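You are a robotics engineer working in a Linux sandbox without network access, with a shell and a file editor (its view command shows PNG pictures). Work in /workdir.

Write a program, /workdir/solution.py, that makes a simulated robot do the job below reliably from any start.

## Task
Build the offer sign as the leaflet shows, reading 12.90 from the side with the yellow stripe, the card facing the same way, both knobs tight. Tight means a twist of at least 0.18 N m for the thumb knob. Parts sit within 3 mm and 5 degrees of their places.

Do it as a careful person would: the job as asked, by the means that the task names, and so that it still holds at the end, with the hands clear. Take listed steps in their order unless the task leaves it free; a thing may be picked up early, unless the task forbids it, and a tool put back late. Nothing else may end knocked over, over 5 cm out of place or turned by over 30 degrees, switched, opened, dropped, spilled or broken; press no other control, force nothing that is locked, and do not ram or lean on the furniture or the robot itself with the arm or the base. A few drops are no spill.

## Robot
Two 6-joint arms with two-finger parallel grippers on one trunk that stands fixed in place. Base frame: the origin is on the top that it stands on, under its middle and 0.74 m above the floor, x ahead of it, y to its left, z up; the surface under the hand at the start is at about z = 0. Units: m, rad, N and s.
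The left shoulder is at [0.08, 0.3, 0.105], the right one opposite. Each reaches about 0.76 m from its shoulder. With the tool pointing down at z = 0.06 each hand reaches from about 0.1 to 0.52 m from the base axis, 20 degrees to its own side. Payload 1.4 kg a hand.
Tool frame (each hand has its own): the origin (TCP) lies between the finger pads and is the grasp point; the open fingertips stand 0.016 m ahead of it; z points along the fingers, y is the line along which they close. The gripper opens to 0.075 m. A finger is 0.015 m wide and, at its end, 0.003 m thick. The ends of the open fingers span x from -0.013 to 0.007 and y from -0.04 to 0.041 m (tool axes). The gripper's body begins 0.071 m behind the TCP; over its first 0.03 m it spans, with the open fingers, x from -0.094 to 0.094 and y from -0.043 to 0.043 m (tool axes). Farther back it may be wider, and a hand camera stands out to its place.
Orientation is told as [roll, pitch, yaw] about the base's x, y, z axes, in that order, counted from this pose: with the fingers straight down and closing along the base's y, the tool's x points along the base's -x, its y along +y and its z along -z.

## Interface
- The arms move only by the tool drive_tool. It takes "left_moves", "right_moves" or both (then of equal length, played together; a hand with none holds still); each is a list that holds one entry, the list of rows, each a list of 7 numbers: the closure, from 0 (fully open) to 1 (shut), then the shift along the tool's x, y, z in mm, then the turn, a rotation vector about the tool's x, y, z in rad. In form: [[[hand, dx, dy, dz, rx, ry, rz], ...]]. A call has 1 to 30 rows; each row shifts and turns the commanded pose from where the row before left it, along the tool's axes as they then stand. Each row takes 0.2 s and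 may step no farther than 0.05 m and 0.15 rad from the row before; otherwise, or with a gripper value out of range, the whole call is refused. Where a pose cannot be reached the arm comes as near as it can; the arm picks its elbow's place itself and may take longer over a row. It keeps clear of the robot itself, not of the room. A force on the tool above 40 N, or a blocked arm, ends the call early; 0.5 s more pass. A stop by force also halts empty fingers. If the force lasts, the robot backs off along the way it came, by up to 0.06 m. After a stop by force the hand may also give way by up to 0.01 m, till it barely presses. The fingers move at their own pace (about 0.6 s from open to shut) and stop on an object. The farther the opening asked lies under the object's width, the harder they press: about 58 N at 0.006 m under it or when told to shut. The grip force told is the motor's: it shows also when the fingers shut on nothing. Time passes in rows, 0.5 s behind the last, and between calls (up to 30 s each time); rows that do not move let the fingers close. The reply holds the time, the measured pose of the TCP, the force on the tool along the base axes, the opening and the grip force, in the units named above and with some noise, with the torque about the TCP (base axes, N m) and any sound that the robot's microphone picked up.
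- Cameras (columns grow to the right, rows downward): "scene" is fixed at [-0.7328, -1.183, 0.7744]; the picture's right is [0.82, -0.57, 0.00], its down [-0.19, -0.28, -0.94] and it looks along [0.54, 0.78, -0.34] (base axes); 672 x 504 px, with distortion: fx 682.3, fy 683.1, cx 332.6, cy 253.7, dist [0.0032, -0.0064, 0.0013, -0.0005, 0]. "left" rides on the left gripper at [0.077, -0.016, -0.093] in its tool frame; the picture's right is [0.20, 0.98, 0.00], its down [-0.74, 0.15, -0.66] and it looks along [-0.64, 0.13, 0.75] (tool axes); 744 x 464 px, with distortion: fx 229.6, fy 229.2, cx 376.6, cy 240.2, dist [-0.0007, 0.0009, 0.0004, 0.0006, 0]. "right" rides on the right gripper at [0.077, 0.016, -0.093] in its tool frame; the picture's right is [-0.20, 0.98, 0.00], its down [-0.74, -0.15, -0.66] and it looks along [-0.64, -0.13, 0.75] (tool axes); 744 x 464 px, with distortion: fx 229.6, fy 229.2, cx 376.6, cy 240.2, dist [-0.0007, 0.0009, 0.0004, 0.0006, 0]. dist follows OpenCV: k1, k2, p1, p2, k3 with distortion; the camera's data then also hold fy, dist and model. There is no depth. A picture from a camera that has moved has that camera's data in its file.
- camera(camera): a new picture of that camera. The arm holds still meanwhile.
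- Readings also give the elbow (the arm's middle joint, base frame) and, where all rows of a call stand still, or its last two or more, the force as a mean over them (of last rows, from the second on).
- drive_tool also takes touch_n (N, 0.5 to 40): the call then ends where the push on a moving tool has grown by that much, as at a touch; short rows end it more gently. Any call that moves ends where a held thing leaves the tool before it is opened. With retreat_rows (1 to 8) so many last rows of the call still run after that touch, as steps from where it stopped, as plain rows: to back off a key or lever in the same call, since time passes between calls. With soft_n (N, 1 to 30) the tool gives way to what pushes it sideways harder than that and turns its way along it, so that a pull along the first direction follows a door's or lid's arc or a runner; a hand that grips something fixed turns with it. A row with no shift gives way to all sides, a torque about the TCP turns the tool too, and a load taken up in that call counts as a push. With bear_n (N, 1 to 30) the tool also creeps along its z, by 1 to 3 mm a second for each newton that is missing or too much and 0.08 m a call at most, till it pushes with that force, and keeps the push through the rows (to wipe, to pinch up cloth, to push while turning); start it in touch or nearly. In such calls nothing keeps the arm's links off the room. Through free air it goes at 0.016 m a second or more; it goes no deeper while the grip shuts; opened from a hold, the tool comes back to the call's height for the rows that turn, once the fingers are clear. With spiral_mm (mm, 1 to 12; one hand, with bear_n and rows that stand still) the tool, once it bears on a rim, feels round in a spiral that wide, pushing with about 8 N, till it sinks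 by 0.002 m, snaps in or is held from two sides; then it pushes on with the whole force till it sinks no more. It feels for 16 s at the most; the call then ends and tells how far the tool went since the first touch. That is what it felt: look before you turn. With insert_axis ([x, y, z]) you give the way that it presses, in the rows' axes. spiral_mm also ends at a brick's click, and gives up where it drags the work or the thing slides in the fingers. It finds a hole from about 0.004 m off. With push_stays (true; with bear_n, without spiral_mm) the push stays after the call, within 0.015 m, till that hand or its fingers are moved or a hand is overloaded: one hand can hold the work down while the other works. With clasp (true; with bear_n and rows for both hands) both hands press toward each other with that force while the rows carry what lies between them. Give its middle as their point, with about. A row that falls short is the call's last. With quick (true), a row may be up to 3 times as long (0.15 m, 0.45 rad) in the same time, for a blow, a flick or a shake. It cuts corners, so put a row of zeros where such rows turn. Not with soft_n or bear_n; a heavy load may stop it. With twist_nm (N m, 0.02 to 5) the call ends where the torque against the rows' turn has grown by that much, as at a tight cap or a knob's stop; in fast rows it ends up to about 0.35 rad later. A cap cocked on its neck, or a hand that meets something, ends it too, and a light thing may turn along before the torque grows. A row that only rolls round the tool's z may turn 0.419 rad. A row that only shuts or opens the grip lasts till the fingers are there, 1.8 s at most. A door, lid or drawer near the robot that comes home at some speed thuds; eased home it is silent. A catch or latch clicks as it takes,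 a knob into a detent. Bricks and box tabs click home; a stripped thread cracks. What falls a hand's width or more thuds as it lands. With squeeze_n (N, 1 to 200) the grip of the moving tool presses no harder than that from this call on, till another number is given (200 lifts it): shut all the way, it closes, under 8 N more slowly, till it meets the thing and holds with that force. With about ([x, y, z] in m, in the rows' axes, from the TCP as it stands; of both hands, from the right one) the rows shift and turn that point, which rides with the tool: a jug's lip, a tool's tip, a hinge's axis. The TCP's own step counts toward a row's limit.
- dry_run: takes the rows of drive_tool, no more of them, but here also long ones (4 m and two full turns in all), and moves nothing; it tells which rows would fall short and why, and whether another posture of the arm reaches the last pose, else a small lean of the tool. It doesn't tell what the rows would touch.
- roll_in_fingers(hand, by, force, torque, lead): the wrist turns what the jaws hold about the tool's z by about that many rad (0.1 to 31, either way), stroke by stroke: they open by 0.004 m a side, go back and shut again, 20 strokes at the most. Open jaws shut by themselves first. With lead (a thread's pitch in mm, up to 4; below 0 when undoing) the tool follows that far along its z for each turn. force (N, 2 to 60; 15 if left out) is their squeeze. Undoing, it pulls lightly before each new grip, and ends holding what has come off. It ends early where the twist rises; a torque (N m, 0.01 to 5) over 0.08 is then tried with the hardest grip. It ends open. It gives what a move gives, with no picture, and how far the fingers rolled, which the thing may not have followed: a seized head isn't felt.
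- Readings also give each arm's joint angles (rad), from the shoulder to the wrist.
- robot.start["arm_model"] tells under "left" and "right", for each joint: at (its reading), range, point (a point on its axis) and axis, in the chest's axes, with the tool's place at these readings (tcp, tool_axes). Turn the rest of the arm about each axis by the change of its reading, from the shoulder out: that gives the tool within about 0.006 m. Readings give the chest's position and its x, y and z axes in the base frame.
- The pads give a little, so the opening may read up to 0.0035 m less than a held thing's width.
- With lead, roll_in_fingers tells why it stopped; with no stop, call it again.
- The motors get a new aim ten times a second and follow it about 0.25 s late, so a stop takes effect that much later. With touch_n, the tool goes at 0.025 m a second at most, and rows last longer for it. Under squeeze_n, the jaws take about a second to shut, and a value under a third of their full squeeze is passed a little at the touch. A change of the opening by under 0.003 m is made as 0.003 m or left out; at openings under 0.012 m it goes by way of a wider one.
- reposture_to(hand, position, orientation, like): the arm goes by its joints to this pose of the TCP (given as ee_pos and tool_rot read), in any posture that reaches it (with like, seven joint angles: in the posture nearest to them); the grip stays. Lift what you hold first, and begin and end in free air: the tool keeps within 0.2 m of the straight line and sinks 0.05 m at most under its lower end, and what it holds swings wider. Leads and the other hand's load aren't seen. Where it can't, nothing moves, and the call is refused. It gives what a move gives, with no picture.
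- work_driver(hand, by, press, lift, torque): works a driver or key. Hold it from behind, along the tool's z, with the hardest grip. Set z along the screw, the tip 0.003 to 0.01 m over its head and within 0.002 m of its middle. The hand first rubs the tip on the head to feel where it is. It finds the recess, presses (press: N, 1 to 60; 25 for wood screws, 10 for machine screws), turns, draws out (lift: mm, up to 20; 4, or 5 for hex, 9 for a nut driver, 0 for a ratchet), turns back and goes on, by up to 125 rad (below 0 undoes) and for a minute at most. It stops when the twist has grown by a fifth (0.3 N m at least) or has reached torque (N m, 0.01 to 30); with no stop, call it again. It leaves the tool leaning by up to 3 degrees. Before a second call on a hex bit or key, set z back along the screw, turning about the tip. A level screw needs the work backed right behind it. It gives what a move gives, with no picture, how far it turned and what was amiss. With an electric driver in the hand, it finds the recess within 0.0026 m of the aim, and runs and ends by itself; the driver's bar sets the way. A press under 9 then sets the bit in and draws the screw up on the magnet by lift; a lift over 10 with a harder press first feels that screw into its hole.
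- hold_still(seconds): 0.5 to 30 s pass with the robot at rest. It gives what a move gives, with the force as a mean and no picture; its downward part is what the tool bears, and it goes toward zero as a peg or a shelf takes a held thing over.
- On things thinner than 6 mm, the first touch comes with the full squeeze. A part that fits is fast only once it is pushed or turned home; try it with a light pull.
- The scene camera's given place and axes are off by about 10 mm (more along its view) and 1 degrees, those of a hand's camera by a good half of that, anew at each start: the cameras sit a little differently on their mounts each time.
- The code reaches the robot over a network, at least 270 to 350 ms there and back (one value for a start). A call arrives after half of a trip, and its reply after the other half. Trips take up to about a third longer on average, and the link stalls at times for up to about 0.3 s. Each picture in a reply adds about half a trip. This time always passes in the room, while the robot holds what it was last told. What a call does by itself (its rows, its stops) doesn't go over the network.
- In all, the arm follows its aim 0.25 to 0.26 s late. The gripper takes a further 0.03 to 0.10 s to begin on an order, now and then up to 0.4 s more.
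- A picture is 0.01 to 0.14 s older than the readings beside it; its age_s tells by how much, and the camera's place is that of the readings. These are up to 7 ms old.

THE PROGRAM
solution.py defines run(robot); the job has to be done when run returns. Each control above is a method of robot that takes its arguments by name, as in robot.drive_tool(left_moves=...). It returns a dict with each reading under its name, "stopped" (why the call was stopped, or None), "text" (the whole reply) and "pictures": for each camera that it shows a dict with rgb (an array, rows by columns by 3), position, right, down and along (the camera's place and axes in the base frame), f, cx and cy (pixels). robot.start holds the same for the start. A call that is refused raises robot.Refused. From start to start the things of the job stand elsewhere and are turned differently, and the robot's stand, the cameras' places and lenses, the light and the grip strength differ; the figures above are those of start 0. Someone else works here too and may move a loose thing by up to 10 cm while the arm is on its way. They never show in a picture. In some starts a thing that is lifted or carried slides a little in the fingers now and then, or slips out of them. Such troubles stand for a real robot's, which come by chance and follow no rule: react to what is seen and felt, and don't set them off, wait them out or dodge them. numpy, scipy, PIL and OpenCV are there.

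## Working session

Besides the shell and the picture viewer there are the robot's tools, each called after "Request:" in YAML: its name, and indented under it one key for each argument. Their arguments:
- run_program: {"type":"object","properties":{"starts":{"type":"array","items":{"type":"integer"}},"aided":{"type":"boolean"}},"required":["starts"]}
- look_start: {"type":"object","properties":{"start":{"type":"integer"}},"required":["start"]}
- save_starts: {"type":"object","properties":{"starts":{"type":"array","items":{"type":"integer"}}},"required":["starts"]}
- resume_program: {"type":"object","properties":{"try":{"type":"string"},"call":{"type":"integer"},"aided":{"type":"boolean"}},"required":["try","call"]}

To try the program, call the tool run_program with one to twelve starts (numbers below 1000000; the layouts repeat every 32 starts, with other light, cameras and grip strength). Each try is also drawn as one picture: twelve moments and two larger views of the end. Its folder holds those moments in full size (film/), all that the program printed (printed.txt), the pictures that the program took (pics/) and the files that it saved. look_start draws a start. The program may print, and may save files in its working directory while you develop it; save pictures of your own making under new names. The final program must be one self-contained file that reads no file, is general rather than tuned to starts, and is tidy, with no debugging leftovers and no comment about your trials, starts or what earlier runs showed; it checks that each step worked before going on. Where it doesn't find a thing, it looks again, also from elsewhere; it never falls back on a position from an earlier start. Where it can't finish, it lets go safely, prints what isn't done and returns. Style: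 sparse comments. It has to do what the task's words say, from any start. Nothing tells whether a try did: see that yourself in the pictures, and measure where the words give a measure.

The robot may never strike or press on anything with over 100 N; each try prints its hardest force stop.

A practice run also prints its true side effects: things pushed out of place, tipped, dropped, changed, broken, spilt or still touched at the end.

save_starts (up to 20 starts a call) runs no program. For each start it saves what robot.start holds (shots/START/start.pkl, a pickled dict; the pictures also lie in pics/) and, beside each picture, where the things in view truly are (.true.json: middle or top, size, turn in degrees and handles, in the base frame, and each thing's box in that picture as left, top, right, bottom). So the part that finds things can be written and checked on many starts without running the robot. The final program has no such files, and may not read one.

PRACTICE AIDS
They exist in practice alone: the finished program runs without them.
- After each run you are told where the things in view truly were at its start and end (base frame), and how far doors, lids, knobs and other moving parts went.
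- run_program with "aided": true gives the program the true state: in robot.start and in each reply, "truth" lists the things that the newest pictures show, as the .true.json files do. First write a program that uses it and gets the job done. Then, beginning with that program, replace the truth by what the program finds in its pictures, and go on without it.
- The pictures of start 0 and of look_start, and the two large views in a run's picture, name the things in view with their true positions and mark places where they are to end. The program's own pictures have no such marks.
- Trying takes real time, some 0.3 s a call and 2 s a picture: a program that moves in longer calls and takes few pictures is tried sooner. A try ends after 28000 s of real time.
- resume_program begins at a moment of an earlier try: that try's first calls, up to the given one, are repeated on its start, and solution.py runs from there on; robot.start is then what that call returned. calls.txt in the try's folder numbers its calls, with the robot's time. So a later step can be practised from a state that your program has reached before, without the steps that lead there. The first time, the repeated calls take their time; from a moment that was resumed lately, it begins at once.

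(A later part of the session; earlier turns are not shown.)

```bash
cd /workdir/dev; cat > reg3.py <<'E'
from reg import *
sp={**base,'noise':np.array([1.5]),'lens':np.array([1e-3]*3+[2e-3]*3)}
for s,name,y,F,N,R in sets:
    if len(R)<8 or s not in sys.argv[1:]: continue
    Si=np.linalg.inv(cov(F,N,sp));z=Si@y;print(s,name)
    for i,r in enumerate(R):
        k=slice(6*i,6*i+6);e=np.linalg.solve(Si[k,k],z[k]);C=axes(r['cam']);sd=np.sqrt(np.diag(np.linalg.inv(r['I'])))
        print('  chi%3d'%(e@z[k]),'sup%d n%d'%(100*r['sup'],r['n']),np.round(e[:3]*1000,1),np.round(e[3:]*1000).astype(int),'sd %.1f'%(sd[:3].max()*1000),'q',np.round(r['q'],1),'w',np.round(r['way']).astype(int),'tq',np.round(weight_torque(r['q'])[1:],2))
E
python reg3.py 30 13 20 | sed 's/  */ /g'
```

```text
20 left
 chi 10 sup77 n576 [ 1.9 -0.8 1.8] [ 4 10 2] sd 0.3 q [-0.2 -0.6 2.1 1.1 -0.9 0.5] w [-1 -1 1 -1 -1 1] tq [ 0.46 5.03 0.59 0.29 -0.02]
 chi 3 sup73 n663 [-0.4 -0.2 0.7] [-4 -3 2] sd 0.3 q [-1.5 -0.8 1.9 1.2 0.5 1.2] w [-1 -1 -1 1 1 1] tq [-1.25 4.58 0.85 -0.12 -0.01]
 chi 18 sup68 n352 [1.8 2.2 0.6] [-1 8 0] sd 0.5 q [-0.2 -0.7 2.1 0.9 -0.5 -1.5] w [ 1 1 1 -1 -1 -1] tq [-0.27 5.14 0.95 0.11 0.02]
 chi 0 sup70 n438 [ 0.8 -0.3 -0.1] [1 1 0] sd 0.5 q [-0.6 0.6 0.5 1.4 -0.2 1.7] w [-1 1 -1 1 1 1] tq [ 8.57 4.31 0.73 0.1 -0.01]
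 chi 7 sup89 n374 [ 0.5 -1.7 2.7] [ 4 1 -2] sd 0.6 q [-1.7 -0.7 1.9 1.2 0.6 -1.3] w [-1 -1 1 -1 -1 -1] tq [-0.21 4.8 0.76 -0.2 0.02]
 chi 33 sup78 n445 [-2.8 1.9 -2.5] [-5 -9 -2] sd 0.8 q [-0.5 -0.3 1.9 1.2 0.7 -1.9] w [-1 1 1 -1 1 -1] tq [ 2.72 4.98 0.34 -0.28 0. ]
 chi 10 sup89 n564 [-1.5 -2. -0.7] [ 4 -8 -1] sd 0.4 q [-1.4 -0.2 1.9 1.3 1. -1.8] w [-1 1 1 1 1 1] tq [ 2.95 4.85 0.15 -0.36 -0. ]
 chi 1 sup80 n427 [ 0.3 0.1 -0.2] [-2 -1 -2] sd 0.6 q [-0.3 0.3 1.2 1.4 -0.6 1.8] w [-1 1 1 -1 -1 1] tq [ 7.32 4.81 0.29 0.26 -0. ]
 chi 3 sup73 n354 [0.2 1. 0.5] [ 1 -3 -3] sd 0.6 q [-1.2 0.4 1. 1.2 0.1 1.8] w [-1 1 -1 -1 1 -1] tq [ 7.77 4.89 0.74 -0.01 -0.01]
 chi 9 sup64 n405 [-0.2 -3.2 0.5] [ 3 -1 -1] sd 0.5 q [ 1. -0. 1.7 1.1 -0.7 1.9] w [ 1 -1 1 -1 1 1] tq [ 5.09 5.12 0.43 0.27 -0. ]
 chi 53 sup82 n252 [-7.3 -6.8 7. ] [18 -9 6] sd 0.7 q [ 1. -0.2 1.5 1.4 0.3 -1.6] w [ 1 1 -1 1 1 -1] tq [ 3.31 4.75 0.52 -0.13 0.01]
 chi 2 sup85 n347 [ 1.1 0.7 -0.3] [-1 5 0] sd 0.8 q [-0.8 0.5 0.8 1.4 -0.5 1.6] w [-1 1 -1 1 -1 1] tq [ 8.38 4.61 0.44 0.21 -0.01]
 chi 8 sup84 n124 [4.5 2.3 2.4] [-17 15 -3] sd 4.0 q [ 0. 0.2 1.2 1.2 0.1 -0.1] w [ 1 0 1 1 1 -1] tq [ 6.7 4.94 0.57 -0.05 0. ]
13 right
 chi 2 sup80 n554 [ 0.8 -0.5 0.6] [-1 2 -1] sd 0.3 q [ 0.2 -0.7 2.1 1.1 1.1 -0.5] w [ 1 -1 1 -1 1 -1] tq [-0.03 5. 0.57 -0.31 0.02]
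 chi 3 sup84 n597 [-0.1 -1.1 -1. ] [1 0 0] sd 0.3 q [ 1.2 -0.2 1.6 1.5 -0.2 1.6] w [ 1 1 1 1 -1 1] tq [ 2.94 4.65 0.42 0.11 -0.01]
 chi 4 sup82 n690 [ 0.2 -1.3 0.8] [ 0 -1 3] sd 0.3 q [ 1.4 -0.6 1.8 1.2 -0.3 -1.3] w [ 1 -1 1 -1 -1 -1] tq [0.08 4.78 0.88 0.07 0.01]
 chi 2 sup80 n538 [-0.4 -0.4 -0.4] [ 4 -1 0] sd 0.6 q [ 0.8 0.5 0.8 1.2 0.4 -1.9] w [ 1 1 -1 -1 1 -1] tq [ 8.91 4.89 0.65 -0.17 0.01]
 chi 1 sup83 n530 [0.6 0.1 0.1] [-2 3 1] sd 0.3 q [ 0.6 0.1 1.3 1.4 0.2 -1.4] w [-1 -1 1 1 -1 1] tq [ 5.61 4.76 0.38 -0.11 0.01]
 chi 2 sup78 n351 [-0.6 -0.7 -0.9] [ 1 -1 0] sd 0.5 q [ 0.8 -0.6 2.1 1.2 -0.6 1.9] w [ 1 -1 1 1 -1 1] tq [ 0.55 4.99 0.49 0.23 -0. ]
 chi 9 sup77 n407 [-0.7 -1.3 -2.7] [ 8 2 -1] sd 0.4 q [-0.9 -0.2 1.8 1.3 0.8 -1.5] w [-1 1 1 -1 1 -1] tq [ 3.27 4.93 0.29 -0.31 0.01]
 chi 4 sup82 n414 [-1.8 0.1 -0.1] [ 2 -3 0] sd 0.4 q [ 0.8 0.4 1. 0.9 0.9 -1.2] w [ 1 1 -1 -1 1 1] tq [ 8.57 5.17 0.74 -0.25 0.02]
 chi 31 sup90 n347 [ 5.1 -2.1 -5.1] [8 2 9] sd 0.8 q [ 1. 0.5 0.9 1. 0.7 -0.3] w [ 1 1 -1 1 -1 1] tq [ 8.67 5.07 0.85 -0.18 0.01]
 chi 41 sup93 n357 [9.5 9.1 8.6] [-20 29 -8] sd 1.6 q [ 1.2 0.2 1.3 0.9 0.4 -1.9] w [ 1 -1 1 1 1 -1] tq [ 7.27 5.4 0.84 -0.14 0.01]
 chi 7 sup88 n287 [-0.3 -0. 2.2] [-5 -6 0] sd 0.2 q [-0.3 0.5 1.3 1.3 0.3 -1.7] w [ 1 1 -1 0 1 -1] tq [ 8.99 4.75 0.03 -0.13 -0. ]
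 chi 3 sup91 n210 [0.2 1.1 1.1] [0 0 2] sd 0.3 q [ 0.1 0.5 1.5 0.9 0.2 -1.9] w [ 1 1 1 -1 1 -1] tq [ 8.93 5.09 0.42 -0.08 0.01]
30 right
 chi160 sup75 n569 [-5.1 -0.5 -0.1] [ 5 7 -15] sd 0.2 q [-1.2 -0.2 2.7 0.8 1.3 -1.2] w [-1 1 1 -1 1 -1] tq [ 1.85 3.8 -0.05 -0.41 0.01]
 chi 0 sup63 n418 [-0.2 0. 0.1] [-1 0 0] sd 0.6 q [ 0.2 -0.1 1.4 1.3 0.1 -1.8] w [ 1 1 1 1 1 -1] tq [ 4.32 4.86 0.56 -0.05 0.01]
 chi 2 sup74 n633 [-0.7 0.4 -0.5] [ 4 -1 -1] sd 0.3 q [-0.1 -0.5 1.7 1.4 0.2 0.9] w [-1 -1 1 1 1 1] tq [ 0.34 4.53 0.72 -0.07 -0.01]
 chi 8 sup70 n582 [ 1.5 -0.5 -0.3] [5 1 2] sd 0.3 q [-0.9 -0.2 1.8 1.3 0.8 -1.5] w [ 1 1 1 -1 1 -1] tq [ 3.21 4.93 0.3 -0.31 0.01]
 chi 27 sup74 n643 [ 2.1 1.1 -0.3] [ 0 -1 3] sd 0.2 q [-1.4 -0.3 2.4 1.4 1.1 -0.9] w [-1 -1 1 1 1 1] tq [ 1.59 4.26 -0.34 -0.37 0.01]
 chi 1 sup77 n641 [ 0.1 0.3 -0.5] [0 1 2] sd 0.4 q [-0.1 -0.5 2. 1.4 0.8 -1.8] w [ 1 -1 1 1 -1 -1] tq [ 0.63 4.76 0.37 -0.31 0. ]
 chi 8 sup67 n434 [ 2.1 -0.3 1.3] [ 1 3 -2] sd 0.7 q [ 0.9 0.1 1.5 0.8 0.4 -1.7] w [ 1 1 -1 -1 -1 1] tq [ 6.35 5.45 0.83 -0.13 0.02]
 chi 5 sup69 n169 [-0.9 -2.3 -1. ] [10 -5 1] sd 0.9 q [-0.1 0.4 0.9 1.1 -0.4 1.6] w [-1 1 -1 1 -1 1] tq [ 8.51 5.01 0.72 0.16 -0.01]
 chi 13 sup70 n383 [ 0.6 -1.4 -2.5] [6 5 1] sd 0.8 q [ 0.6 0.5 1.1 1. 1.1 -1.2] w [ 1 1 -1 -1 1 -1] tq [ 8.71 5.12 0.51 -0.34 0.02]
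 chi 10 sup70 n326 [-2.4 -2.6 0.1] [ 2 -8 0] sd 1.3 q [ 1.1 0.4 0.9 1.4 0.8 -1.5] w [ 1 1 -1 1 1 -1] tq [ 8.04 4.66 0.45 -0.29 0.01]
 chi 21 sup78 n127 [-1.7 -4.2 -1.8] [ 9 -15 2] sd 1.0 q [ 1.2 0.6 0.5 1.4 -0.4 0.1] w [ 1 1 -1 1 -1 1] tq [ 9.19 4.4 0.6 0.14 -0.01]
 chi 16 sup71 n728 [-0.7 0.5 1.7] [-5 -5 -5] sd 0.3 q [-0.9 -0.8 2.3 1.4 1. -1.6] w [ 1 -1 1 1 1 -1] tq [-1.15 4.72 0.24 -0.35 0. ]
 chi 6 sup73 n592 [ 1.1 -0.2 -0.6] [3 3 3] sd 0.3 q [-0.9 -0.2 1.8 1.3 0.8 -1.5] w [ 1 1 -1 -1 -1 1] tq [ 3.31 4.93 0.27 -0.32 0.01]
 chi 5 sup68 n478 [ 0.5 1.6 -0.3] [-3 3 0] sd 0.4 q [ 0.4 0.4 1.1 1.3 0.9 -1.6] w [ 1 1 -1 1 1 -1] tq [ 7.9 4.92 0.4 -0.31 0.01]
 chi 31 sup76 n417 [ 3.2 2.1 -0.7] [-2 -1 6] sd 0.3 q [-1.1 0.5 1.3 1.4 1. -1.2] w [-1 1 1 1 1 -1] tq [ 8.83 4.59 -0.14 -0.35 0.01]
 chi 5 sup69 n428 [ 0.7 -0.9 -1.5] [ 2 0 -1] sd 0.8 q [ 0.9 0.1 1.5 0.8 0.4 -1.7] w [ 1 -1 1 -1 -1 -1] tq [ 6.5 5.46 0.82 -0.13 0.01]
 chi 16 sup81 n305 [-5. 2.7 -0.2] [ -8 -13 0] sd 1.0 q [ 1. 0.2 1.3 1.2 0.9 -1. ] w [ 1 1 -1 1 1 1] tq [ 6.51 4.93 0.44 -0.31 0.02]
 chi 4 sup72 n266 [-0.6 -1.9 -0.3] [ 1 -3 0] sd 0.8 q [ 0.6 0.1 1.6 1. -0.8 1.9] w [ 1 1 1 -1 -1 1] tq [ 6.03 5.14 0.45 0.3 -0. ]
 chi 10 sup78 n589 [ 1. -0.9 -1. ] [1 2 6] sd 0.6 q [ 0.5 -0.4 1.9 1.3 0.9 -1.4] w [-1 1 1 1 1 -1] tq [ 2.02 4.93 0.36 -0.32 0.01]
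 chi 31 sup73 n719 [-1.7 0.3 1.6] [-6 -6 -8] sd 0.3 q [-1. -0.8 2.3 1.4 1. -1.6] w [ 1 -1 1 1 1 -1] tq [-1.21 4.72 0.25 -0.35 0. ]
 chi 4 sup72 n593 [ 0.8 0. -0.4] [3 2 3] sd 0.3 q [-0.9 -0.2 1.8 1.3 0.8 -1.5] w [ 1 1 -1 -1 -1 1] tq [ 3.28 4.94 0.28 -0.31 0.01]
 chi 8 sup66 n487 [ 1. 1.8 -0.7] [-3 3 3] sd 0.5 q [ 0.4 0.4 1.1 1.3 0.9 -1.6] w [ 1 1 -1 1 1 1] tq [ 7.9 4.91 0.4 -0.31 0.01]
 chi 10 sup67 n428 [ 2.6 1.8 -0.4] [-5 6 -1] sd 0.7 q [ 0.9 0.1 1.5 0.8 0.4 -1.7] w [ 1 -1 1 -1 -1 -1] tq [ 6.53 5.44 0.81 -0.13 0.01]
 chi 5 sup83 n206 [ 0.3 0.7 -0.9] [ 5 -2 4] sd 0.7 q [-0.4 0.5 0.8 1.5 -0. 1.9] w [-1 1 -1 1 -1 1] tq [ 8.05 4.51 0.57 0.03 -0.01]
 chi 13 sup77 n594 [ 0.7 -2. -1.3] [3 1 5] sd 0.6 q [ 0.5 -0.4 1.9 1.2 0.9 -1.4] w [ 1 -1 1 -1 1 -1] tq [ 1.9 4.94 0.38 -0.32 0.01]
 chi 16 sup85 n298 [-6.1 2.2 -1.5] [ -3 -17 -1] sd 1.0 q [ 1. 0.2 1.3 1.2 0.9 -1. ] w [ 1 1 -1 -1 1 1] tq [ 6.56 4.95 0.46 -0.31 0.02]
 chi 8 sup74 n238 [-2.3 -0.9 1.5] [ 7 -8 1] sd 0.6 q [-0.3 0.4 0.9 1.2 0.2 -1.6] w [-1 1 -1 -1 -1 -1] tq [ 8.29 4.9 0.78 -0.1 0.01]
 chi 25 sup76 n174 [ 0.6 -1.8 4.4] [ -6 -9 -10] sd 0.4 q [0.6 0.6 1.2 0.6 0.5 1.7] w [-1 1 1 -1 -1 1] tq [10.12 5.55 0.83 -0.12 -0.02]
```

```bash
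cd /workdir/dev; cat > reg4.py <<'E'
from reg import *
sp={**base,'noise':np.array([2.5]),'lens':np.array([1e-3]*3+[2e-3]*3),'drift':np.array([1,2,1.2,1.5,2.5,2.5])*1e-3}
names='off sag play slack gain mount lens'.split();A=0;b=0;est=[]
for s,name,y,F,N,R in sets:
    sg=1 if name=='left' else -1
    flip={'off':[sg,1,1,1,sg,sg],'mount':[1,sg,1,sg,1,sg],'lens':[1,sg,1,sg,1,sg]}
    H=np.hstack([np.vstack([f[n] for f in F])*flip.get(n,1) for n in names]);Si=np.linalg.inv(cov(F,N,sp));A=A+H.T@Si@H;b=b+H.T@Si@y
    P=np.concatenate([sp[n] for n in names])**2;e=(P*(H.T@Si@y)).reshape(-1,6)*1000
    print(s,name[0],np.round(e[0]).astype(int),np.round(e[5]).astype(int))
P=np.concatenate([sp[n] for n in names])**2+1e-12
C=np.linalg.inv(A+np.diag(1/P));m=C@b
for n,v,d in zip(names,m.reshape(-1,6),np.sqrt(np.diag(C)).reshape(-1,6)): print(n,np.round(v*1000,1),np.round(d*1000,1))
E
python reg4.py
```

```text
18 l [ -5   7 -14  16  35 -31] [  2  -3  -3  -2 -18  -4]
18 r [  1   6  -5 -52   1 -27] [-12  -1   0  -3 -21   1]
19 l [ 0 -2 11 34 -3 69] [ 14   2   1   9 -14   0]
19 r [  2   5  -7 -10 -10   0] [ -2   1  -2  -1 -20   2]
20 l [  5 -11  -4 -21  -3 -61] [-4 -3  0  5 -9  4]
20 r [  2  -2 -11 -47 -10  14] [-13   1  -1   4 -11   1]
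12 l [  1  -8   0  35 -21 -20] [10  1 -2  9 -9  1]
12 r [ -4   5  -6  34  38 -61] [  8  -5  -4  -1 -18  -3]
13 l [ -4   9 -17   8  25  -4] [  0  -2  -2  -3 -13  -3]
13 r [ -3  -4  -1  18  16 -17] [  5  -1  -3  -2 -14  -2]
16 l [ -3  10   8  18  14 -11] [  8  -1   0  -3 -24  -2]
16 r [ -2  -3  -4   0  11 -26] [  0  -1  -2  -3 -14  -1]
30 l [ -5  19   5 -82   5  87] [-17   6   6 -10 -21  -4]
30 r [-4  3  2 44 34 -2] [12 -3 -3 -5 -9 -3]
off [-1.2  2.5 -0.1 -0.   8.8 -5.7] [17.2  7.3  8.3  7.1  6.5  6.8]
sag [ 0.   0.  -0.8 -0.2  0.5  0. ] [0.  0.4 1.  1.7 2.8 3. ]
play [-0.1  0.4  0.3  0.3  0.7  1.2] [0.7 0.5 0.4 0.5 0.7 0.7]
slack [ 0.   0.7 -0.   0.5  1.8  0.7] [0.  0.4 0.5 1.7 0.9 1.7]
gain [ 1.   0.2 -1.  -0.8 -1.3 -0.2] [1.  2.7 1.3 1.8 1.6 0.9]
mount [  0.9  -0.8  -1.3  -0.9 -14.7  -1. ] [ 2.1  2.1  2.1  5.8  5.8 16.9]
lens [-0.8  0.  -0.6  0.   0.6  0.1] [0.3 0.4 0.3 0.7 0.7 1.9]
```

```bash
cd /workdir/dev; cat > v18.py <<'E'
from off import *
for s in (1,3,6,12,18,19,20,30):
    st=pickle.load(open(f'/workdir/shots/{s}/start.pkl','rb'));o=[]
    for n in('left','right'):
        a=Arm(n,0);q=np.array(st[n+'_joint angles'])[[0,1,3,4,5,6]];q=(q-[0,0,0,0,np.pi/2,0])*[-a.side,1,1,1,a.side,a.side]
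        o.append(r1(between(shifted(chain(q)[2],a.home),pose_told(st,n))))
    print(s,o,st['chest position'])
E
python v18.py
```

```text
1 [[0.3, -0.4, 0.7, -0.4, -3.6, -1.0], [-0.3, 0.4, 0.5, 0.5, -0.7, 1.0]] [-0.0, -0.0, 0.105]
3 [[0.0, -0.3, -0.2, -0.3, -0.6, -1.0], [-0.1, 0.1, 0.3, -0.5, -0.6, 0.0]] [0.0, 0.0, 0.1049]
6 [[-0.2, -0.0, 0.4, -0.3, 0.3, -1.0], [0.3, 0.2, -0.1, 1.1, 2.0, 0.3]] [-0.0002, 0.0001, 0.105]
12 [[-0.1, -0.7, 0.4, -0.4, -0.6, 0.0], [-0.3, -0.2, -0.1, -1.5, 1.4, -1.0]] [0.0001, 0.0001, 0.105]
18 [[0.5, -0.3, 0.3, -0.4, -2.6, 1.0], [-0.0, 0.2, 0.5, 0.5, -2.6, -0.0]] [0.0, -0.0002, 0.1049]
19 [[-0.2, -0.2, 0.4, -0.4, -0.6, 0.0], [0.3, -0.1, 0.4, -0.5, -0.7, -1.0]] [-0.0, 0.0, 0.1049]
20 [[0.1, -0.2, 0.2, -0.4, -0.6, 0.0], [0.1, -0.1, 0.2, -0.5, -0.6, 0.0]] [0.0001, 0.0002, 0.1051]
30 [[0.3, -0.0, -0.0, -0.3, -1.9, 0.0], [0.2, -0.1, 0.2, 0.5, -0.6, -0.0]] [0.0, -0.0002, 0.1049]
```

```bash
cd /workdir && python - <<'E'
import sys;sys.path.insert(0,'tools')
from ed import *
sub('b_','CAL_MEAN[SAG] =','\n\ndef chain','''CAL_MEAN[SAG] = np.array([0, 0.8, 1.4, 4, 1, 0]) * 1e-3
CAL_MEAN[PLAY] = np.array([-3, -1, -0.4, -0.8, -1.5, -1.7]) * 1e-3
CAL_MEAN[MOUNT, 4] = -0.013
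CAL_SPREAD[:] = np.array([[10, 12, 12, 45, 28, 45], [1, 2, 1.2, 1.5, 2.5, 2.5], [0, 0.7, 1.2, 3, 3, 3],
                          [1.5, 1, 1, 1.2, 2.5, 2], [0, 1.5, 0.5, 2, 2, 2], [3, 3, 2, 2, 4, 2],
                          [12, 6, 4, 10, 10, 8], [5, 5, 5, 7, 7, 7]]) * 1e-3
''')
sub('f_','        blur = np.linalg.inv(np.eye(6) + information','        return Fit(','''        ray = pos(T) - pos(self.camera)
        floor = block_diag(0.00012 ** 2 * np.eye(3) + 0.003 ** 2 * np.outer(ray, ray),
                           0.004 ** 2 * np.eye(3) - 0.0037 ** 2 * np.outer(unit(ray), unit(ray)))
        blur = np.linalg.inv(np.eye(6) + information @ floor)
''')
rep('g_','max(oddness) > 30','max(oddness) > 35')
E
cd dev; sed -i 's/        print(.  %5s.%name,. ..join(o))/        v=[int(x[1]) for x in o if x[1]!="-"];print("  %5s"%name," ".join(o),"%.1f"%np.mean(v))/' v17.py; export OMP_NUM_THREADS=1 OPENBLAS_NUM_THREADS=1; (python v17.py 12 13 16 30 >/tmp/o1 2>&1 & python v17.py 18 19 20 >/tmp/o2 2>&1; wait); cat /tmp/o1 /tmp/o2 | grep -v '^  [0-9]*s'
```

```text
12 l1 l1 l1 r1 r1 r1 r1 r1 r1 r1 r1 r0 r0 r1 r0 l0 l0 12 12 [11, 27, 16, 14, 5, 5, 11, 19, 28, 26, 6, 2]
   base l5 l7 l4 r6 r8 r7 r7 r5 r6 r5 r7 r- r- r6 r- l- l- 6.1
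  rails l3 l- l- r5 r7 r5 r2 r0 r2 r- r2 r2 r- r2 r3 l4 l1 2.9
  tiles l5 l7 l3 r4 r2 r7 r8 r7 r5 r5 r- r- r4 r5 r- l- l- 5.2
13 l1 l1 l1 r1 r1 r1 r1 r1 r1 r1 r1 r0 r0 r0 r0 l0 l0 12 10 [14, 6, 33, 2, 5, 1, 33, 8, 11, 6]
   base l6 l6 l6 r7 r7 r7 r7 r5 r6 r5 r6 r- r- r- r- l- l6 6.2
  rails l- l6 l- r8 r6 r8 r5 r3 r6 r5 r2 r3 r- r3 r6 l3 l3 4.8
  tiles l9 l8 l6 r5 r6 r6 r7 r8 r4 r3 r5 r- r4 r- r- l- l5 5.8
16 l1 l1 l1 r1 r1 r1 r1 r0 r1 r1 r1 r1 r1 r0 r0 l0 l0 12 12 [18, 6, 7, 7, 6, 4, 10, 6, 29, 15, 15, 12]
   base l6 l6 l7 r6 r4 r8 r6 r- r4 r6 r8 r6 r6 r- r- l- l- 6.1
  rails l5 l3 l0 r2 r1 r6 r2 r4 r2 r- r4 r- r3 r1 r- l3 l4 2.9
  tiles l4 l3 l6 r6 r4 r2 r3 r- r6 r3 r- r3 r- r- r4 l- l- 4.0
30 l1 l0 l1 l0 l1 l0 r1 r1 r1 r1 r1 r1 r0 r1 r0 r0 r0 r0 l1 14 10 [17, 10, 18, 7, 2, 5, 4, 14, 33, 11]
   base l2 l5 l3 l6 l4 l1 r2 r4 r6 r6 r7 r8 r- r7 r- r- r- r- l6 4.8
  rails l- l- l2 l- l- l2 r2 r- r3 r6 r6 r1 r1 r- r1 r- r2 r0 l3 2.4
  tiles l1 l4 l5 l4 l3 l3 r1 r4 r5 r4 r5 r2 r3 r7 r- r3 r- r4 l4 3.6
18 l1 l1 l1 r1 r1 r1 l1 l1 l1 l1 l1 l0 l1 l1 l0 13 13 [16, 4, 7, 21, 18, 19, 18, 22, 20, 2, 28, 2, 12]
   base l4 l3 l4 r7 r2 r5 l4 l6 l6 l6 l6 l- l7 l2 l- 4.8
  rails l0 l1 l1 r2 r3 r6 l5 l2 l- l6 l2 l5 l- l- l4 3.1
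  tiles l5 l6 l6 r3 r1 r0 l3 l- l2 l3 l- l- l3 l2 l- 3.1
19 l1 l1 l1 r1 r1 r1 r1 r1 r1 r1 r1 r0 r0 r0 r1 l1 l0 14 12 [2, 2, 4, 5, 7, 20, 4, 23, 20, 3, 3, 1]
   base l3 l7 l8 r4 r7 r7 r5 r7 r5 r7 r7 r- r3 r- r8 l7 l- 6.1
  rails l0 l8 l7 r6 r6 r8 r5 r7 r6 r8 r4 r- r3 r1 r8 l8 l6 5.7
  tiles l2 l2 l7 r7 r6 r2 r3 r9 r7 r4 r1 r3 r2 r- r- l- l- 4.2
20 l1 l1 l1 l1 l1 r1 r1 r1 l1 l1 l1 l1 l1 l1 l1 l0 l0 r0 15 15 [6, 5, 29, 17, 18, 2, 1, 1, 12, 20, 28, 15, 15, 3, 12]
   base l4 l5 l5 l4 l7 r9 r7 r6 l5 l7 l5 l3 l5 l4 l8 l- l- r- 5.6
  rails l2 l1 l- l2 l- r8 r8 r8 l4 l3 l- l7 l4 l2 l4 l- l0 r- 4.1
  tiles l6 l5 l5 l5 l7 r7 r- r5 l- l4 l5 l7 l1 l- l7 l0 l- r1 4.6
```

```bash
cd /workdir/dev; cat > v19.py <<'E'
from off import *
D={};[D.update(pickle.load(open(f,'rb'))) for f in glob.glob('/workdir/data/cams?.pkl')]
acc={}
for s,rows in D.items():
    job=restore(latest(s,'survey.pkl'));items=true_items(job);G=job.base.T@inv(tpose([t for t in job.truth if t['name']=='sign base'][0]))
    allb=[[(T@frame(b[:3]),b[3:]) for b in sh.boxes] for sh,T in items]
    for r in rows:
        p=[p for p in job.pictures if p.arm.name==r['arm'] and np.allclose(p.q,r['q'])][0];p.free;p.pose=lambda:G@r['cam']
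        for k,(sh,T) in enumerate(items):
            if sh not in(BASE,HOLDER,TILE_RAIL,CARD_RAIL,TOP_RAIL,TILES['2']): continue
            o=Outline(p,sh,T,FIXTURES+sum(allb[:k]+allb[k+1:],[]))
            if len(o.points)<10: continue
            u,n,J=o.project(T);d,w=o.nearest_edges(u,n,2);A=J[:,:3]@axes(T)
            for e,a,di,wi in zip(o.edge,A,d,w): acc.setdefault((id(sh),e),[]).append(np.r_[a,di,wi])
for nm,sh in dict(base=BASE,holder=HOLDER,trail=TILE_RAIL,crail=CARD_RAIL,top=TOP_RAIL,t2=TILES['2']).items():
    print(nm)
    for e,E in enumerate(sh.edges):
        X=np.array(acc.get((id(sh),e),np.zeros((0,5))))
        if len(X)<150: continue
        A,d,w=X[:,:3],X[:,3],X[:,4];x=np.zeros(3)
        for _ in range(5): ww=w/(1+((d-A@x)/.6)**2)**2;x=np.linalg.solve(A.T*ww@A+np.eye(3)*1e6,A.T@(ww*d))
        if norm(x)>.00035: print('  ',r1((E[:3]+E[3:6])/2+sh.size[2]/2*EZ),'xyz'[abs(E[:3]-E[3:6]).argmax()],len(X),'found %.2f'%(w>0).mean(),'off',r1(x))
E
python v19.py
```

```text
base
   [0.0, -48.0, 12.0] x 2499 found 0.94 off [-0.1, 0.2, 0.6]
   [0.0, 48.0, 12.0] x 2435 found 0.87 off [0.0, 0.1, -0.4]
   [0.0, -42.6, 12.0] x 1463 found 0.94 off [0.0, -0.9, 2.5]
   [60.0, -34.3, 12.0] y 227 found 0.88 off [0.5, 0.0, 2.4]
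   [0.0, -26.0, 12.0] x 1414 found 0.95 off [0.0, -0.4, 2.8]
   [-60.0, -34.3, 12.0] y 242 found 0.80 off [-0.6, -0.0, 2.2]
   [-100.0, -13.0, 36.0] x 326 found 0.77 off [-0.0, 0.2, -0.7]
   [-87.0, 0.0, 36.0] y 343 found 0.79 off [-0.1, -0.0, -0.4]
   [-100.0, -7.0, 36.0] x 181 found 0.99 off [-0.0, 0.5, -0.2]
   [-93.0, 0.0, 36.0] y 189 found 1.00 off [-0.4, -0.0, -0.2]
   [-100.0, 7.0, 36.0] x 180 found 0.94 off [0.0, -0.7, -0.7]
   [-107.0, 0.0, 36.0] y 191 found 0.97 off [1.0, -0.0, -0.8]
   [87.0, -13.0, 24.0] z 150 found 0.97 off [0.2, 0.3, -0.0]
   [100.0, -13.0, 36.0] x 313 found 0.80 off [-0.0, 0.1, -0.8]
   [87.0, 0.0, 36.0] y 338 found 0.82 off [0.1, -0.0, -0.8]
   [113.0, 0.0, 36.0] y 333 found 0.84 off [-0.1, 0.0, -0.5]
   [100.0, -7.0, 36.0] x 173 found 1.00 off [0.0, 0.5, -0.3]
   [107.0, 0.0, 36.0] y 185 found 0.96 off [-0.9, -0.0, -0.9]
   [100.0, 7.0, 36.0] x 173 found 0.94 off [-0.0, -0.9, -0.5]
   [93.0, 0.0, 36.0] y 189 found 0.99 off [0.8, -0.0, -0.2]
holder
   [-100.0, -40.0, 12.0] z 160 found 0.98 off [0.4, -0.3, 0.0]
   [100.0, -40.0, 12.0] z 152 found 0.97 off [0.2, 0.6, -0.0]
   [0.0, -40.0, 0.0] x 1652 found 0.99 off [-0.0, 0.5, 0.0]
   [-100.0, 0.0, 0.0] y 238 found 0.97 off [0.1, -0.0, 0.5]
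   [100.0, 0.0, 24.0] y 677 found 1.00 off [0.3, -0.0, -0.3]
trail
   [0.0, -12.0, 0.0] x 664 found 0.95 off [0.0, 0.1, 0.9]
   [0.0, -12.0, 14.0] x 1587 found 0.92 off [0.0, -0.1, -0.5]
   [0.0, 12.0, 0.0] x 371 found 0.58 off [-0.0, -0.3, -0.7]
   [0.0, 12.0, 14.0] x 1592 found 0.98 off [-0.0, -0.0, -0.4]
   [0.0, -7.5, 14.0] x 1146 found 0.89 off [-0.0, -0.5, 0.1]
   [0.0, 7.5, 14.0] x 1148 found 0.94 off [0.0, 0.1, -0.6]
crail
   [0.0, -12.0, 0.0] x 1167 found 0.94 off [-0.0, 0.1, 1.4]
   [0.0, -12.0, 20.0] x 1792 found 1.00 off [-0.0, -0.3, 0.4]
   [0.0, 12.0, 20.0] x 1777 found 0.99 off [0.0, 0.9, 0.3]
   [-118.0, 0.0, 20.0] y 206 found 1.00 off [-0.4, -0.0, 0.6]
   [0.0, -2.3, 20.0] x 1411 found 1.00 off [-0.0, 0.6, -0.9]
   [0.0, 2.3, 20.0] x 1409 found 1.00 off [-0.0, -0.5, 0.7]
top
   [-118.0, 0.0, 12.0] y 175 found 0.98 off [0.2, 0.0, -0.3]
   [118.0, 0.0, 12.0] y 203 found 0.98 off [0.2, 0.0, -0.3]
t2
```

```bash
cd /workdir && python - <<'E'
import sys;sys.path.insert(0,'tools')
from ed import *
rep('c_','.patch((0, -34.3, 12), (120, 16.6), EZ, YELLOW)','.patch((0, -35, 15), (121, 17), EZ, YELLOW)')
rep('c_','.patch((end, 0, 36), (14, 14))','.patch((end, 0, 36), (12.8, 12.8))')
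rep('g_','[:, ::-1], 0.012)','[:, ::-1], 0.015)')
rep('g_','frame((0, 0.0343, 0.018))','frame((0, 0.035, 0.018))')
E
cd dev; export OMP_NUM_THREADS=1 OPENBLAS_NUM_THREADS=1; (python camfit.py A 12 13 16 30 >/tmp/o1 2>&1 & python camfit.py B 18 19 20 >/tmp/o2 2>&1; wait); grep -v ' f ' /tmp/o1 /tmp/o2 -h; python v19.py & python reg2.py | tail -11; wait
```

```text
12 l89 l82 l90 r81 r78 r85 r88 r84 r85 r87 r84 r81 r78 r73 l82 l93 r84 r81 r86 r87
13 l87 l87 l88 r83 r89 r85 r82 r91 r83 r77 r82 r90 r93 l85 l85 r88 r91
16 l82 l78 l85 r80 r81 r85 r78 r80 r86 r78 r84 r81 r88 r90 l69 l92 r81 r86 r85 r77 r74 r85 r86 r85 l72 l92 r84 r81
30 l69 l75 l76 r80 r73 r76 r73 r77 r79 r67 r76 r70 r70 r78 l90 r72 r74 r68 r78 r69 r83 r72 r78 l76 r75 r74 r66 r67 r83 r77 r85 r82 l74 l83 r76
18 l84 l81 l81 r84 r79 r77 l77 l78 l87 l86 l86 l86 l92 l81 l76 r83 r82 r81
19 l85 l85 l87 r80 r87 r83 r83 r80 r80 r94 r90 r96 r80 r90 l91 l80 r83
20 l80 l78 l76 l80 l92 r89 r82 r84 l79 l92 l86 l76 l64 l82 l89 l84 r79 r70
nll -4673
     off [ 3.5  3.6  1.9 36.5 18.5 40.6]
   drift [0.7 2.9 0.3 0.4 3.  2.3]
     sag [0.5 0.1 0.3 1.1 3.5 2.9]
    play [0.3 0.3 0.8 0.3 3.9 0.8]
   slack [0.5 2.6 0.5 0.8 1.8 0.6]
    gain [1.8 2.3 0.6 0.8 4.5 0.2]
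   mount [9.1 2.2 1.9 3.8 4.8 3.8]
    lens [0.9 0.1 1.6 0.5 1.1 0.8]
    info [1.5]
   white [1.7 2.9]
base
   [0.0, -48.0, 12.0] x 2499 found 0.93 off [-0.1, 0.1, 0.6]
   [-100.0, -13.0, 36.0] x 327 found 0.77 off [-0.0, 0.1, -0.5]
   [-100.0, 6.4, 36.0] x 168 found 1.00 off [0.0, -0.2, -0.6]
   [-106.4, 0.0, 36.0] y 173 found 1.00 off [0.6, 0.0, -0.7]
   [87.0, -13.0, 24.0] z 150 found 0.97 off [0.2, 0.3, -0.0]
   [100.0, -13.0, 36.0] x 313 found 0.80 off [0.0, 0.0, -0.5]
   [87.0, 0.0, 36.0] y 338 found 0.83 off [0.1, 0.0, -0.8]
   [106.4, 0.0, 36.0] y 171 found 0.99 off [-0.4, -0.0, -0.7]
   [100.0, 6.4, 36.0] x 160 found 0.99 off [-0.0, -0.3, -0.4]
holder
   [-100.0, -40.0, 12.0] z 160 found 0.98 off [0.4, -0.3, 0.0]
   [100.0, -40.0, 12.0] z 152 found 0.97 off [0.1, 0.6, -0.0]
   [0.0, -40.0, 0.0] x 1652 found 1.00 off [-0.0, 0.5, 0.1]
   [-100.0, 0.0, 0.0] y 238 found 0.97 off [0.1, -0.0, 0.6]
   [100.0, 0.0, 24.0] y 677 found 1.00 off [0.3, -0.0, -0.3]
trail
   [0.0, -12.0, 0.0] x 663 found 0.95 off [0.0, 0.0, 1.1]
   [0.0, -12.0, 14.0] x 1587 found 0.92 off [0.0, -0.1, -0.5]
   [0.0, 12.0, 0.0] x 371 found 0.57 off [-0.0, -0.3, -0.7]
   [0.0, 12.0, 14.0] x 1594 found 0.98 off [-0.0, -0.0, -0.4]
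   [0.0, -7.5, 14.0] x 1146 found 0.89 off [-0.0, -0.5, 0.1]
   [0.0, 7.5, 14.0] x 1150 found 0.94 off [0.0, 0.1, -0.6]
crail
   [0.0, -12.0, 0.0] x 1167 found 0.94 off [-0.0, 0.1, 1.5]
   [0.0, -12.0, 20.0] x 1792 found 1.00 off [-0.0, -0.3, 0.4]
   [0.0, 12.0, 20.0] x 1777 found 0.99 off [0.0, 0.9, 0.4]
   [-118.0, 0.0, 20.0] y 206 found 1.00 off [-0.4, -0.0, 0.6]
   [0.0, -2.3, 20.0] x 1413 found 1.00 off [-0.0, 0.6, -0.9]
   [0.0, 2.3, 20.0] x 1409 found 1.00 off [-0.0, -0.5, 0.7]
top
   [-118.0, 0.0, 12.0] y 176 found 0.97 off [0.2, 0.0, -0.4]
   [118.0, 0.0, 12.0] y 203 found 0.98 off [0.2, 0.0, -0.4]
t2
```

```bash
cd /workdir && python - <<'E'
import sys;sys.path.insert(0,'tools')
from ed import *
rep('j1','''                if score > 0.45 and vacant(shape, T):
                    hits.append(''','''                if score > 0.4 and vacant(shape, T):
                    T = self.sharpen(shape, T, pictures)
                    hits.append(''')
sub('j1','    def place_base(self):','    def cover(','''    def place_base(self):
        T, score, picture = max(((*self.find_base(picture), picture) for picture in self.pictures),
                                key=lambda hit: hit[1])
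        if score < 0.55:
            raise Trouble("the base is not to be seen")
        self.put(self.base, frame(pos(T) * [1, 1, 0] + 0.018 * EZ, rot(2, yaw_of(T))), [0.03, 0.03, 0, 0, 0, 0.1])
        calibration = Calibration(self, self.base)
        for each in sorted(self.pictures, key=lambda each: each is not picture):
            calibration.add(each)
        return calibration

    def calibrate(self, arm, calibration):
        """Look at the base from several sides."""
        points = apply(self.base.T, grid([-0.13, -0.06, 0, 0.06, 0.13], [-0.048, 0.048], [0]))
        used, found = [], 0

        def merit(shown, rays, q):
            middle = rays.mean(1)
            fresh = np.prod([ramp(norm(q - other), 0.3, 1.8) for other in used], 0)
            return shown.mean(1) ** 2 * ramp(norm(middle), 0.8, 0.25) * ramp(unit(middle)[:, 2], 0.2, 0.6) * fresh

        while found < 3 and len(used) < 6:
            used.append(self.viewpoint(arm, points, merit, [self.base])[0])
            self.go(arm, used[-1])
            found += calibration.add(self.snap(arm))
        self.park(arm)

''')
rep('j1','''    def cover(self, centre, radius, times):
        """Take pictures till every spot of the bench within radius has shown well, so many times."""''','''    def cover(self, centre, radius, times, use):
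        """Take and use pictures till every spot of the bench within radius has shown well, so many times."""''')
rep('j1','''        taken = []
''','')
sub('j1','''                self.look(arm)
                taken.append''','    def assign(','''                picture = self.snap(arm)
                use(picture)
                shown = in_sight(picture, points, self.boxes())
                wanted = np.maximum(wanted - quality(shown, pos(picture.pose()) - points), 0)
            self.park(arm)

''')
sub('j1','    def survey(self):','    def find_again(','''    def survey(self):
        self.first_looks()
        calibration = self.place_base()
        self.pictures = []
        for arm in self.arms:
            self.calibrate(arm, calibration)
        self.cover(pos(self.base.T @ BENCH[0]), 0.7, 2, calibration.add)
        self.pin(self.base)
        for _ in range(3):
            self.find_all(self.pictures)
            if len(self.known()) == len(self.things):
                break
            self.cover(pos(self.base.T @ BENCH[0]), 0.7, 1, self.take_in)
        self.unseen = []

''')
rep('j1','3 if radius < 0.2 else 2)','3 if radius < 0.2 else 2, self.take_in)')
E
cd dev; cat > v14.py <<'E'
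from v17 import *
for s in sys.argv[1:]:
    job=restore(latest(s,'cover.pkl'));t0=time.time();L=[];sol.note=lambda w,v,t:L.append((w,v))
    print(s,end=' ');recal(job,True);job.find_all(job.pictures)
    items=true_items(job);o=[]
    for w,v in L:
        if w[:3]=='hit':
            p=np.array(w[w.index('[')+1:-1].split(),float);d=min(norm(pos(T)-p) for sh,T in items if sh.colour=={'ho':WOOD,'kn':DARK,'to':DARK,'ca':WHITE,'ti':RED if 'rail' in w else YELLOW}[w[4:6]])
            o.append('%s%d%s'%(w[4:6] if 'rail' not in w else w[4:6].upper(),100*v,'' if d<.006 else '~%d'%(d*1000) if d<.03 else '!'))
        else: o.append('%s%s'%(w,np.round(v,2)))
    print('  ',' '.join(o));print('   %.0fs'%(time.time()-t0),faults(job,job.truth),flush=True)
E
export OMP_NUM_THREADS=1 OPENBLAS_NUM_THREADS=1; (python v14.py 12 13 16 30 >/tmp/o1 2>&1 & python v14.py 18 19 20 >/tmp/o2 2>&1; wait); cat /tmp/o1 /tmp/o2
```

```text
12 l1 l1 l1 r1 r1 r1 r1 r1 r1 r0 r1 r0 r0 r1 r0 l0 l0 12 11 [15, 34, 13, 2, 3, 2, 7, 1, 9, 2, 8]
   leaflet0.54 ho60 card[0.58 0.08] TI82 CA79 TO89 TO12! ti92 ti90 ti90 ti86 ti81 ti78~6 ti77 ti76 ti75 ti74 ti69 ti69 ti68 ti67~8 ti67 ti67~9 ti66~9 ti61~9 ti55~7 ti53~6 ti47~9 ti46~9 ti46~10 ti40~10 ti40~10 kn65 kn56
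   23s [('offer card', -180)]
13 l1 l1 l1 r1 r1 r1 r1 r1 r1 r1 r1 r0 r0 r0 r0 l0 l0 11 11 [2, 1, 1, 1, 1, 1, 1, 1, 6, 10, 0]
   leaflet0.5 ho60 card[0.12 0.58] TI90 CA76 TO93 ti91 ti90 ti90 ti89 ti81 ti79 ti79 ti74 ti73 ti73 ti71~8 ti71 ti66~6 ti64~7 ti63 ti62 ti46~8 ti45~9 ti40~10 ti39~7 ti33~11 ti32! ti31~10 ti22~8 ti20! ti20! kn74 kn66
   22s []
16 l1 l1 l1 r1 r1 r1 r1 r1 r1 r1 r1 r1 r1 r0 r0 l0 l0 13 13 [2, 1, 1, 6, 6, 5, 6, 5, 9, 22, 8, 22, 26]
   leaflet0.36 ho55 card[0.17 0.45] TI82 CA78 TO91 ti87 ti87 ti82 ti75 ti74 ti72 ti71 ti68 ti68~6 ti66 ti66~7 ti59~8 ti59 ti58 ti58 ti57 ti56 ti56 ti49~13 ti47 ti46~11 ti45 ti45 ti44~12 ti40~8 ti38 ti36~9 ti34~13 ti30~10 ti26 kn60 kn51 kn14!
   22s [('offer card', [1.0, -4.0, 0.0]), ('decimal point tile', [1.0, -4.0, -0.0]), ('figure nine tile', [2.0, -4.0, -0.0])]
30 l1 l0 l1 l1 l1 l1 r1 r1 r1 r1 r1 r1 r0 r1 r0 r0 r0 r0 l1 14 12 [17, 9, 23, 15, 6, 3, 2, 2, 1, 8, 32, 11]
   leaflet0.31 ho53 card[0.19 0.3 ] TI61 CA59 CA17! CA17! CA14! TO71 TO7! ti75 ti73 ti73 ti69 ti67 ti67 ti63 ti61 ti60 ti58 ti56~8 ti55 ti54 ti48 ti46~8 ti40 ti40~9 ti33~10 ti29~10 ti28~12 ti25~8 ti23~6 ti22! ti15! kn64 kn19! kn17!
   24s [('offer sign leaflet', [127.0, -30.0, 2.0]), ('tile rail', [-0.0, 4.0, 0.0]), ('card rail', [2.0, 4.0, 0.0]), ('thumb knob', [160.0, 143.0, 0.0])]
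18 l1 l1 l1 r1 r1 r1 l1 l1 l0 l1 l1 l0 l1 l1 l0 13 12 [10, 3, 4, 4, 4, 10, 21, 21, 16, 13, 19, 21]
   leaflet0.38 ho49 card[0.16 0.51] TI68 CA60 TO89 TO16! ti90 ti89 ti85 ti85 ti81 ti79 ti77 ti77 ti75 ti75 ti75 ti70 ti70 ti67 ti63 ti62~7 ti61~7 ti57 ti49~6 ti43~11 ti40~8 ti39~15 ti37~11 ti26~11 kn64 kn63 kn0!
   22s [('figure three tile', [1.0, -4.0, -0.0]), ('offer card', -180), ('figure two tile', [-1.0, -5.0, 0.0])]
19 l1 l1 l1 r1 r1 r1 r1 r1 r1 r1 r1 r0 r1 r0 r1 l1 l0 14 14 [24, 19, 4, 4, 9, 1, 9, 3, 2, 4, 2, 4, 1, 7]
   leaflet0.47 ho60 card[0.46 0.16] TI86 CA68 TO79 TO17! ti88 ti88 ti78 ti78 ti77 ti77 ti77 ti74 ti72 ti68 ti63 ti62 ti57~9 ti56 ti56 ti52 ti49~10 ti49~9 ti43~8 ti33~7 ti29~10 ti28~10 ti25~10 kn62 kn49
   23s []
20 l1 l1 l1 l1 l1 r1 r1 r1 l1 l1 l1 l1 l1 l1 l1 l0 l0 r0 15 15 [12, 9, 15, 2, 6, 2, 1, 1, 14, 10, 16, 14, 22, 19, 4]
   leaflet0.52 ho67 card[0.48 0.17] TI83 CA67 TO77 TO24! TO17! ti92 ti87 ti87 ti84 ti83 ti82 ti81 ti78 ti77 ti75 ti75 ti73 ti61 ti55~9 ti54~9 ti53~9 ti53~7 ti48~10 ti47~7 ti46~10 ti45~9 ti40~9 ti22 kn69 kn58 kn29! kn17!
   22s []
```

```bash
cd /workdir/dev; cat > v20.py <<'E'
from off import *
import json
L=json.load(open('/workdir/data/layouts.json'))
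for s in (11,12,13,16,18,19,20): L[str(s)]=restore(latest(s)).truth
json.dump(L,open('/workdir/data/layouts.json','w'))
o=[]
for s in range(32):
    tr=L.get(str(s))
    if tr is None:
        tr=[]
        for f in glob.glob(f'/workdir/shots/{s}/pics/*.true.json'):
            x=json.load(open(f));tr+=x if isinstance(x,list) else x.get('things',[])
    g=lambda n:[tpose(t) for t in tr if t['name']==n and 'centre' in t]
    b,l,c,h=g('sign base'),g('offer sign leaflet'),g('offer card'),g('post holder')
    if b and l: P=inv(b[0])@l[0];o.append('%d L%s %d'%(s,np.round(pos(P)[:2]*1000).astype(int).tolist(),np.degrees(yaw_of(P)))+(' card %d %d'%(np.degrees(yaw_of(inv(b[0])@c[0])),1000*pos(inv(c[0])@h[0])[1]) if c and h else ''))
print(' | '.join(o))
job=restore(latest(13));T=[T for sh,T in true_items(job) if sh is LEAFLET][0];ims=[]
face=apply(T,grid(range(170,-170,-1),[-1],range(-240,240))[:,::-1]*MM)
for p in sorted(job.pictures,key=lambda p:-in_sight(p,face[::97],[]).mean())[:2]:
    ims.append(cv2.resize(p.sample(p.pixels(apply(inv(p.pose()),face)).reshape(340,480,2))[...,::-1].astype(np.uint8),None,fx=2,fy=2))
sheet(ims,2)
E
python v20.py
```

```text
0 L[269, 320] -3 card -6 -24 | 1 L[239, 368] 2 card 3 -24 | 3 L[169, 346] -3 card 0 -24 | 4 L[136, 322] -2 card -2 -23 | 5 L[223, 373] 0 card 3 -24 | 6 L[227, 381] 0 card -20 -24 | 7 L[224, 379] -1 card 1 -23 | 8 L[206, 378] 0 card 5 -24 | 9 L[200, 374] 0 card 9 -24 | 11 L[197, 370] -2 card 1 -23 | 12 L[246, 381] 0 card 9 -23 | 13 L[155, 374] 0 card 0 -24 | 16 L[278, 339] 9 card 3 -24 | 18 L[177, 378] 1 card 12 -23 | 19 L[79, 316] 3 card -4 -24 | 20 L[266, 379] 1 card -9 -23 | 22 L[279, 330] -2 | 27 L[157, 369] 3 card -2 -24
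```

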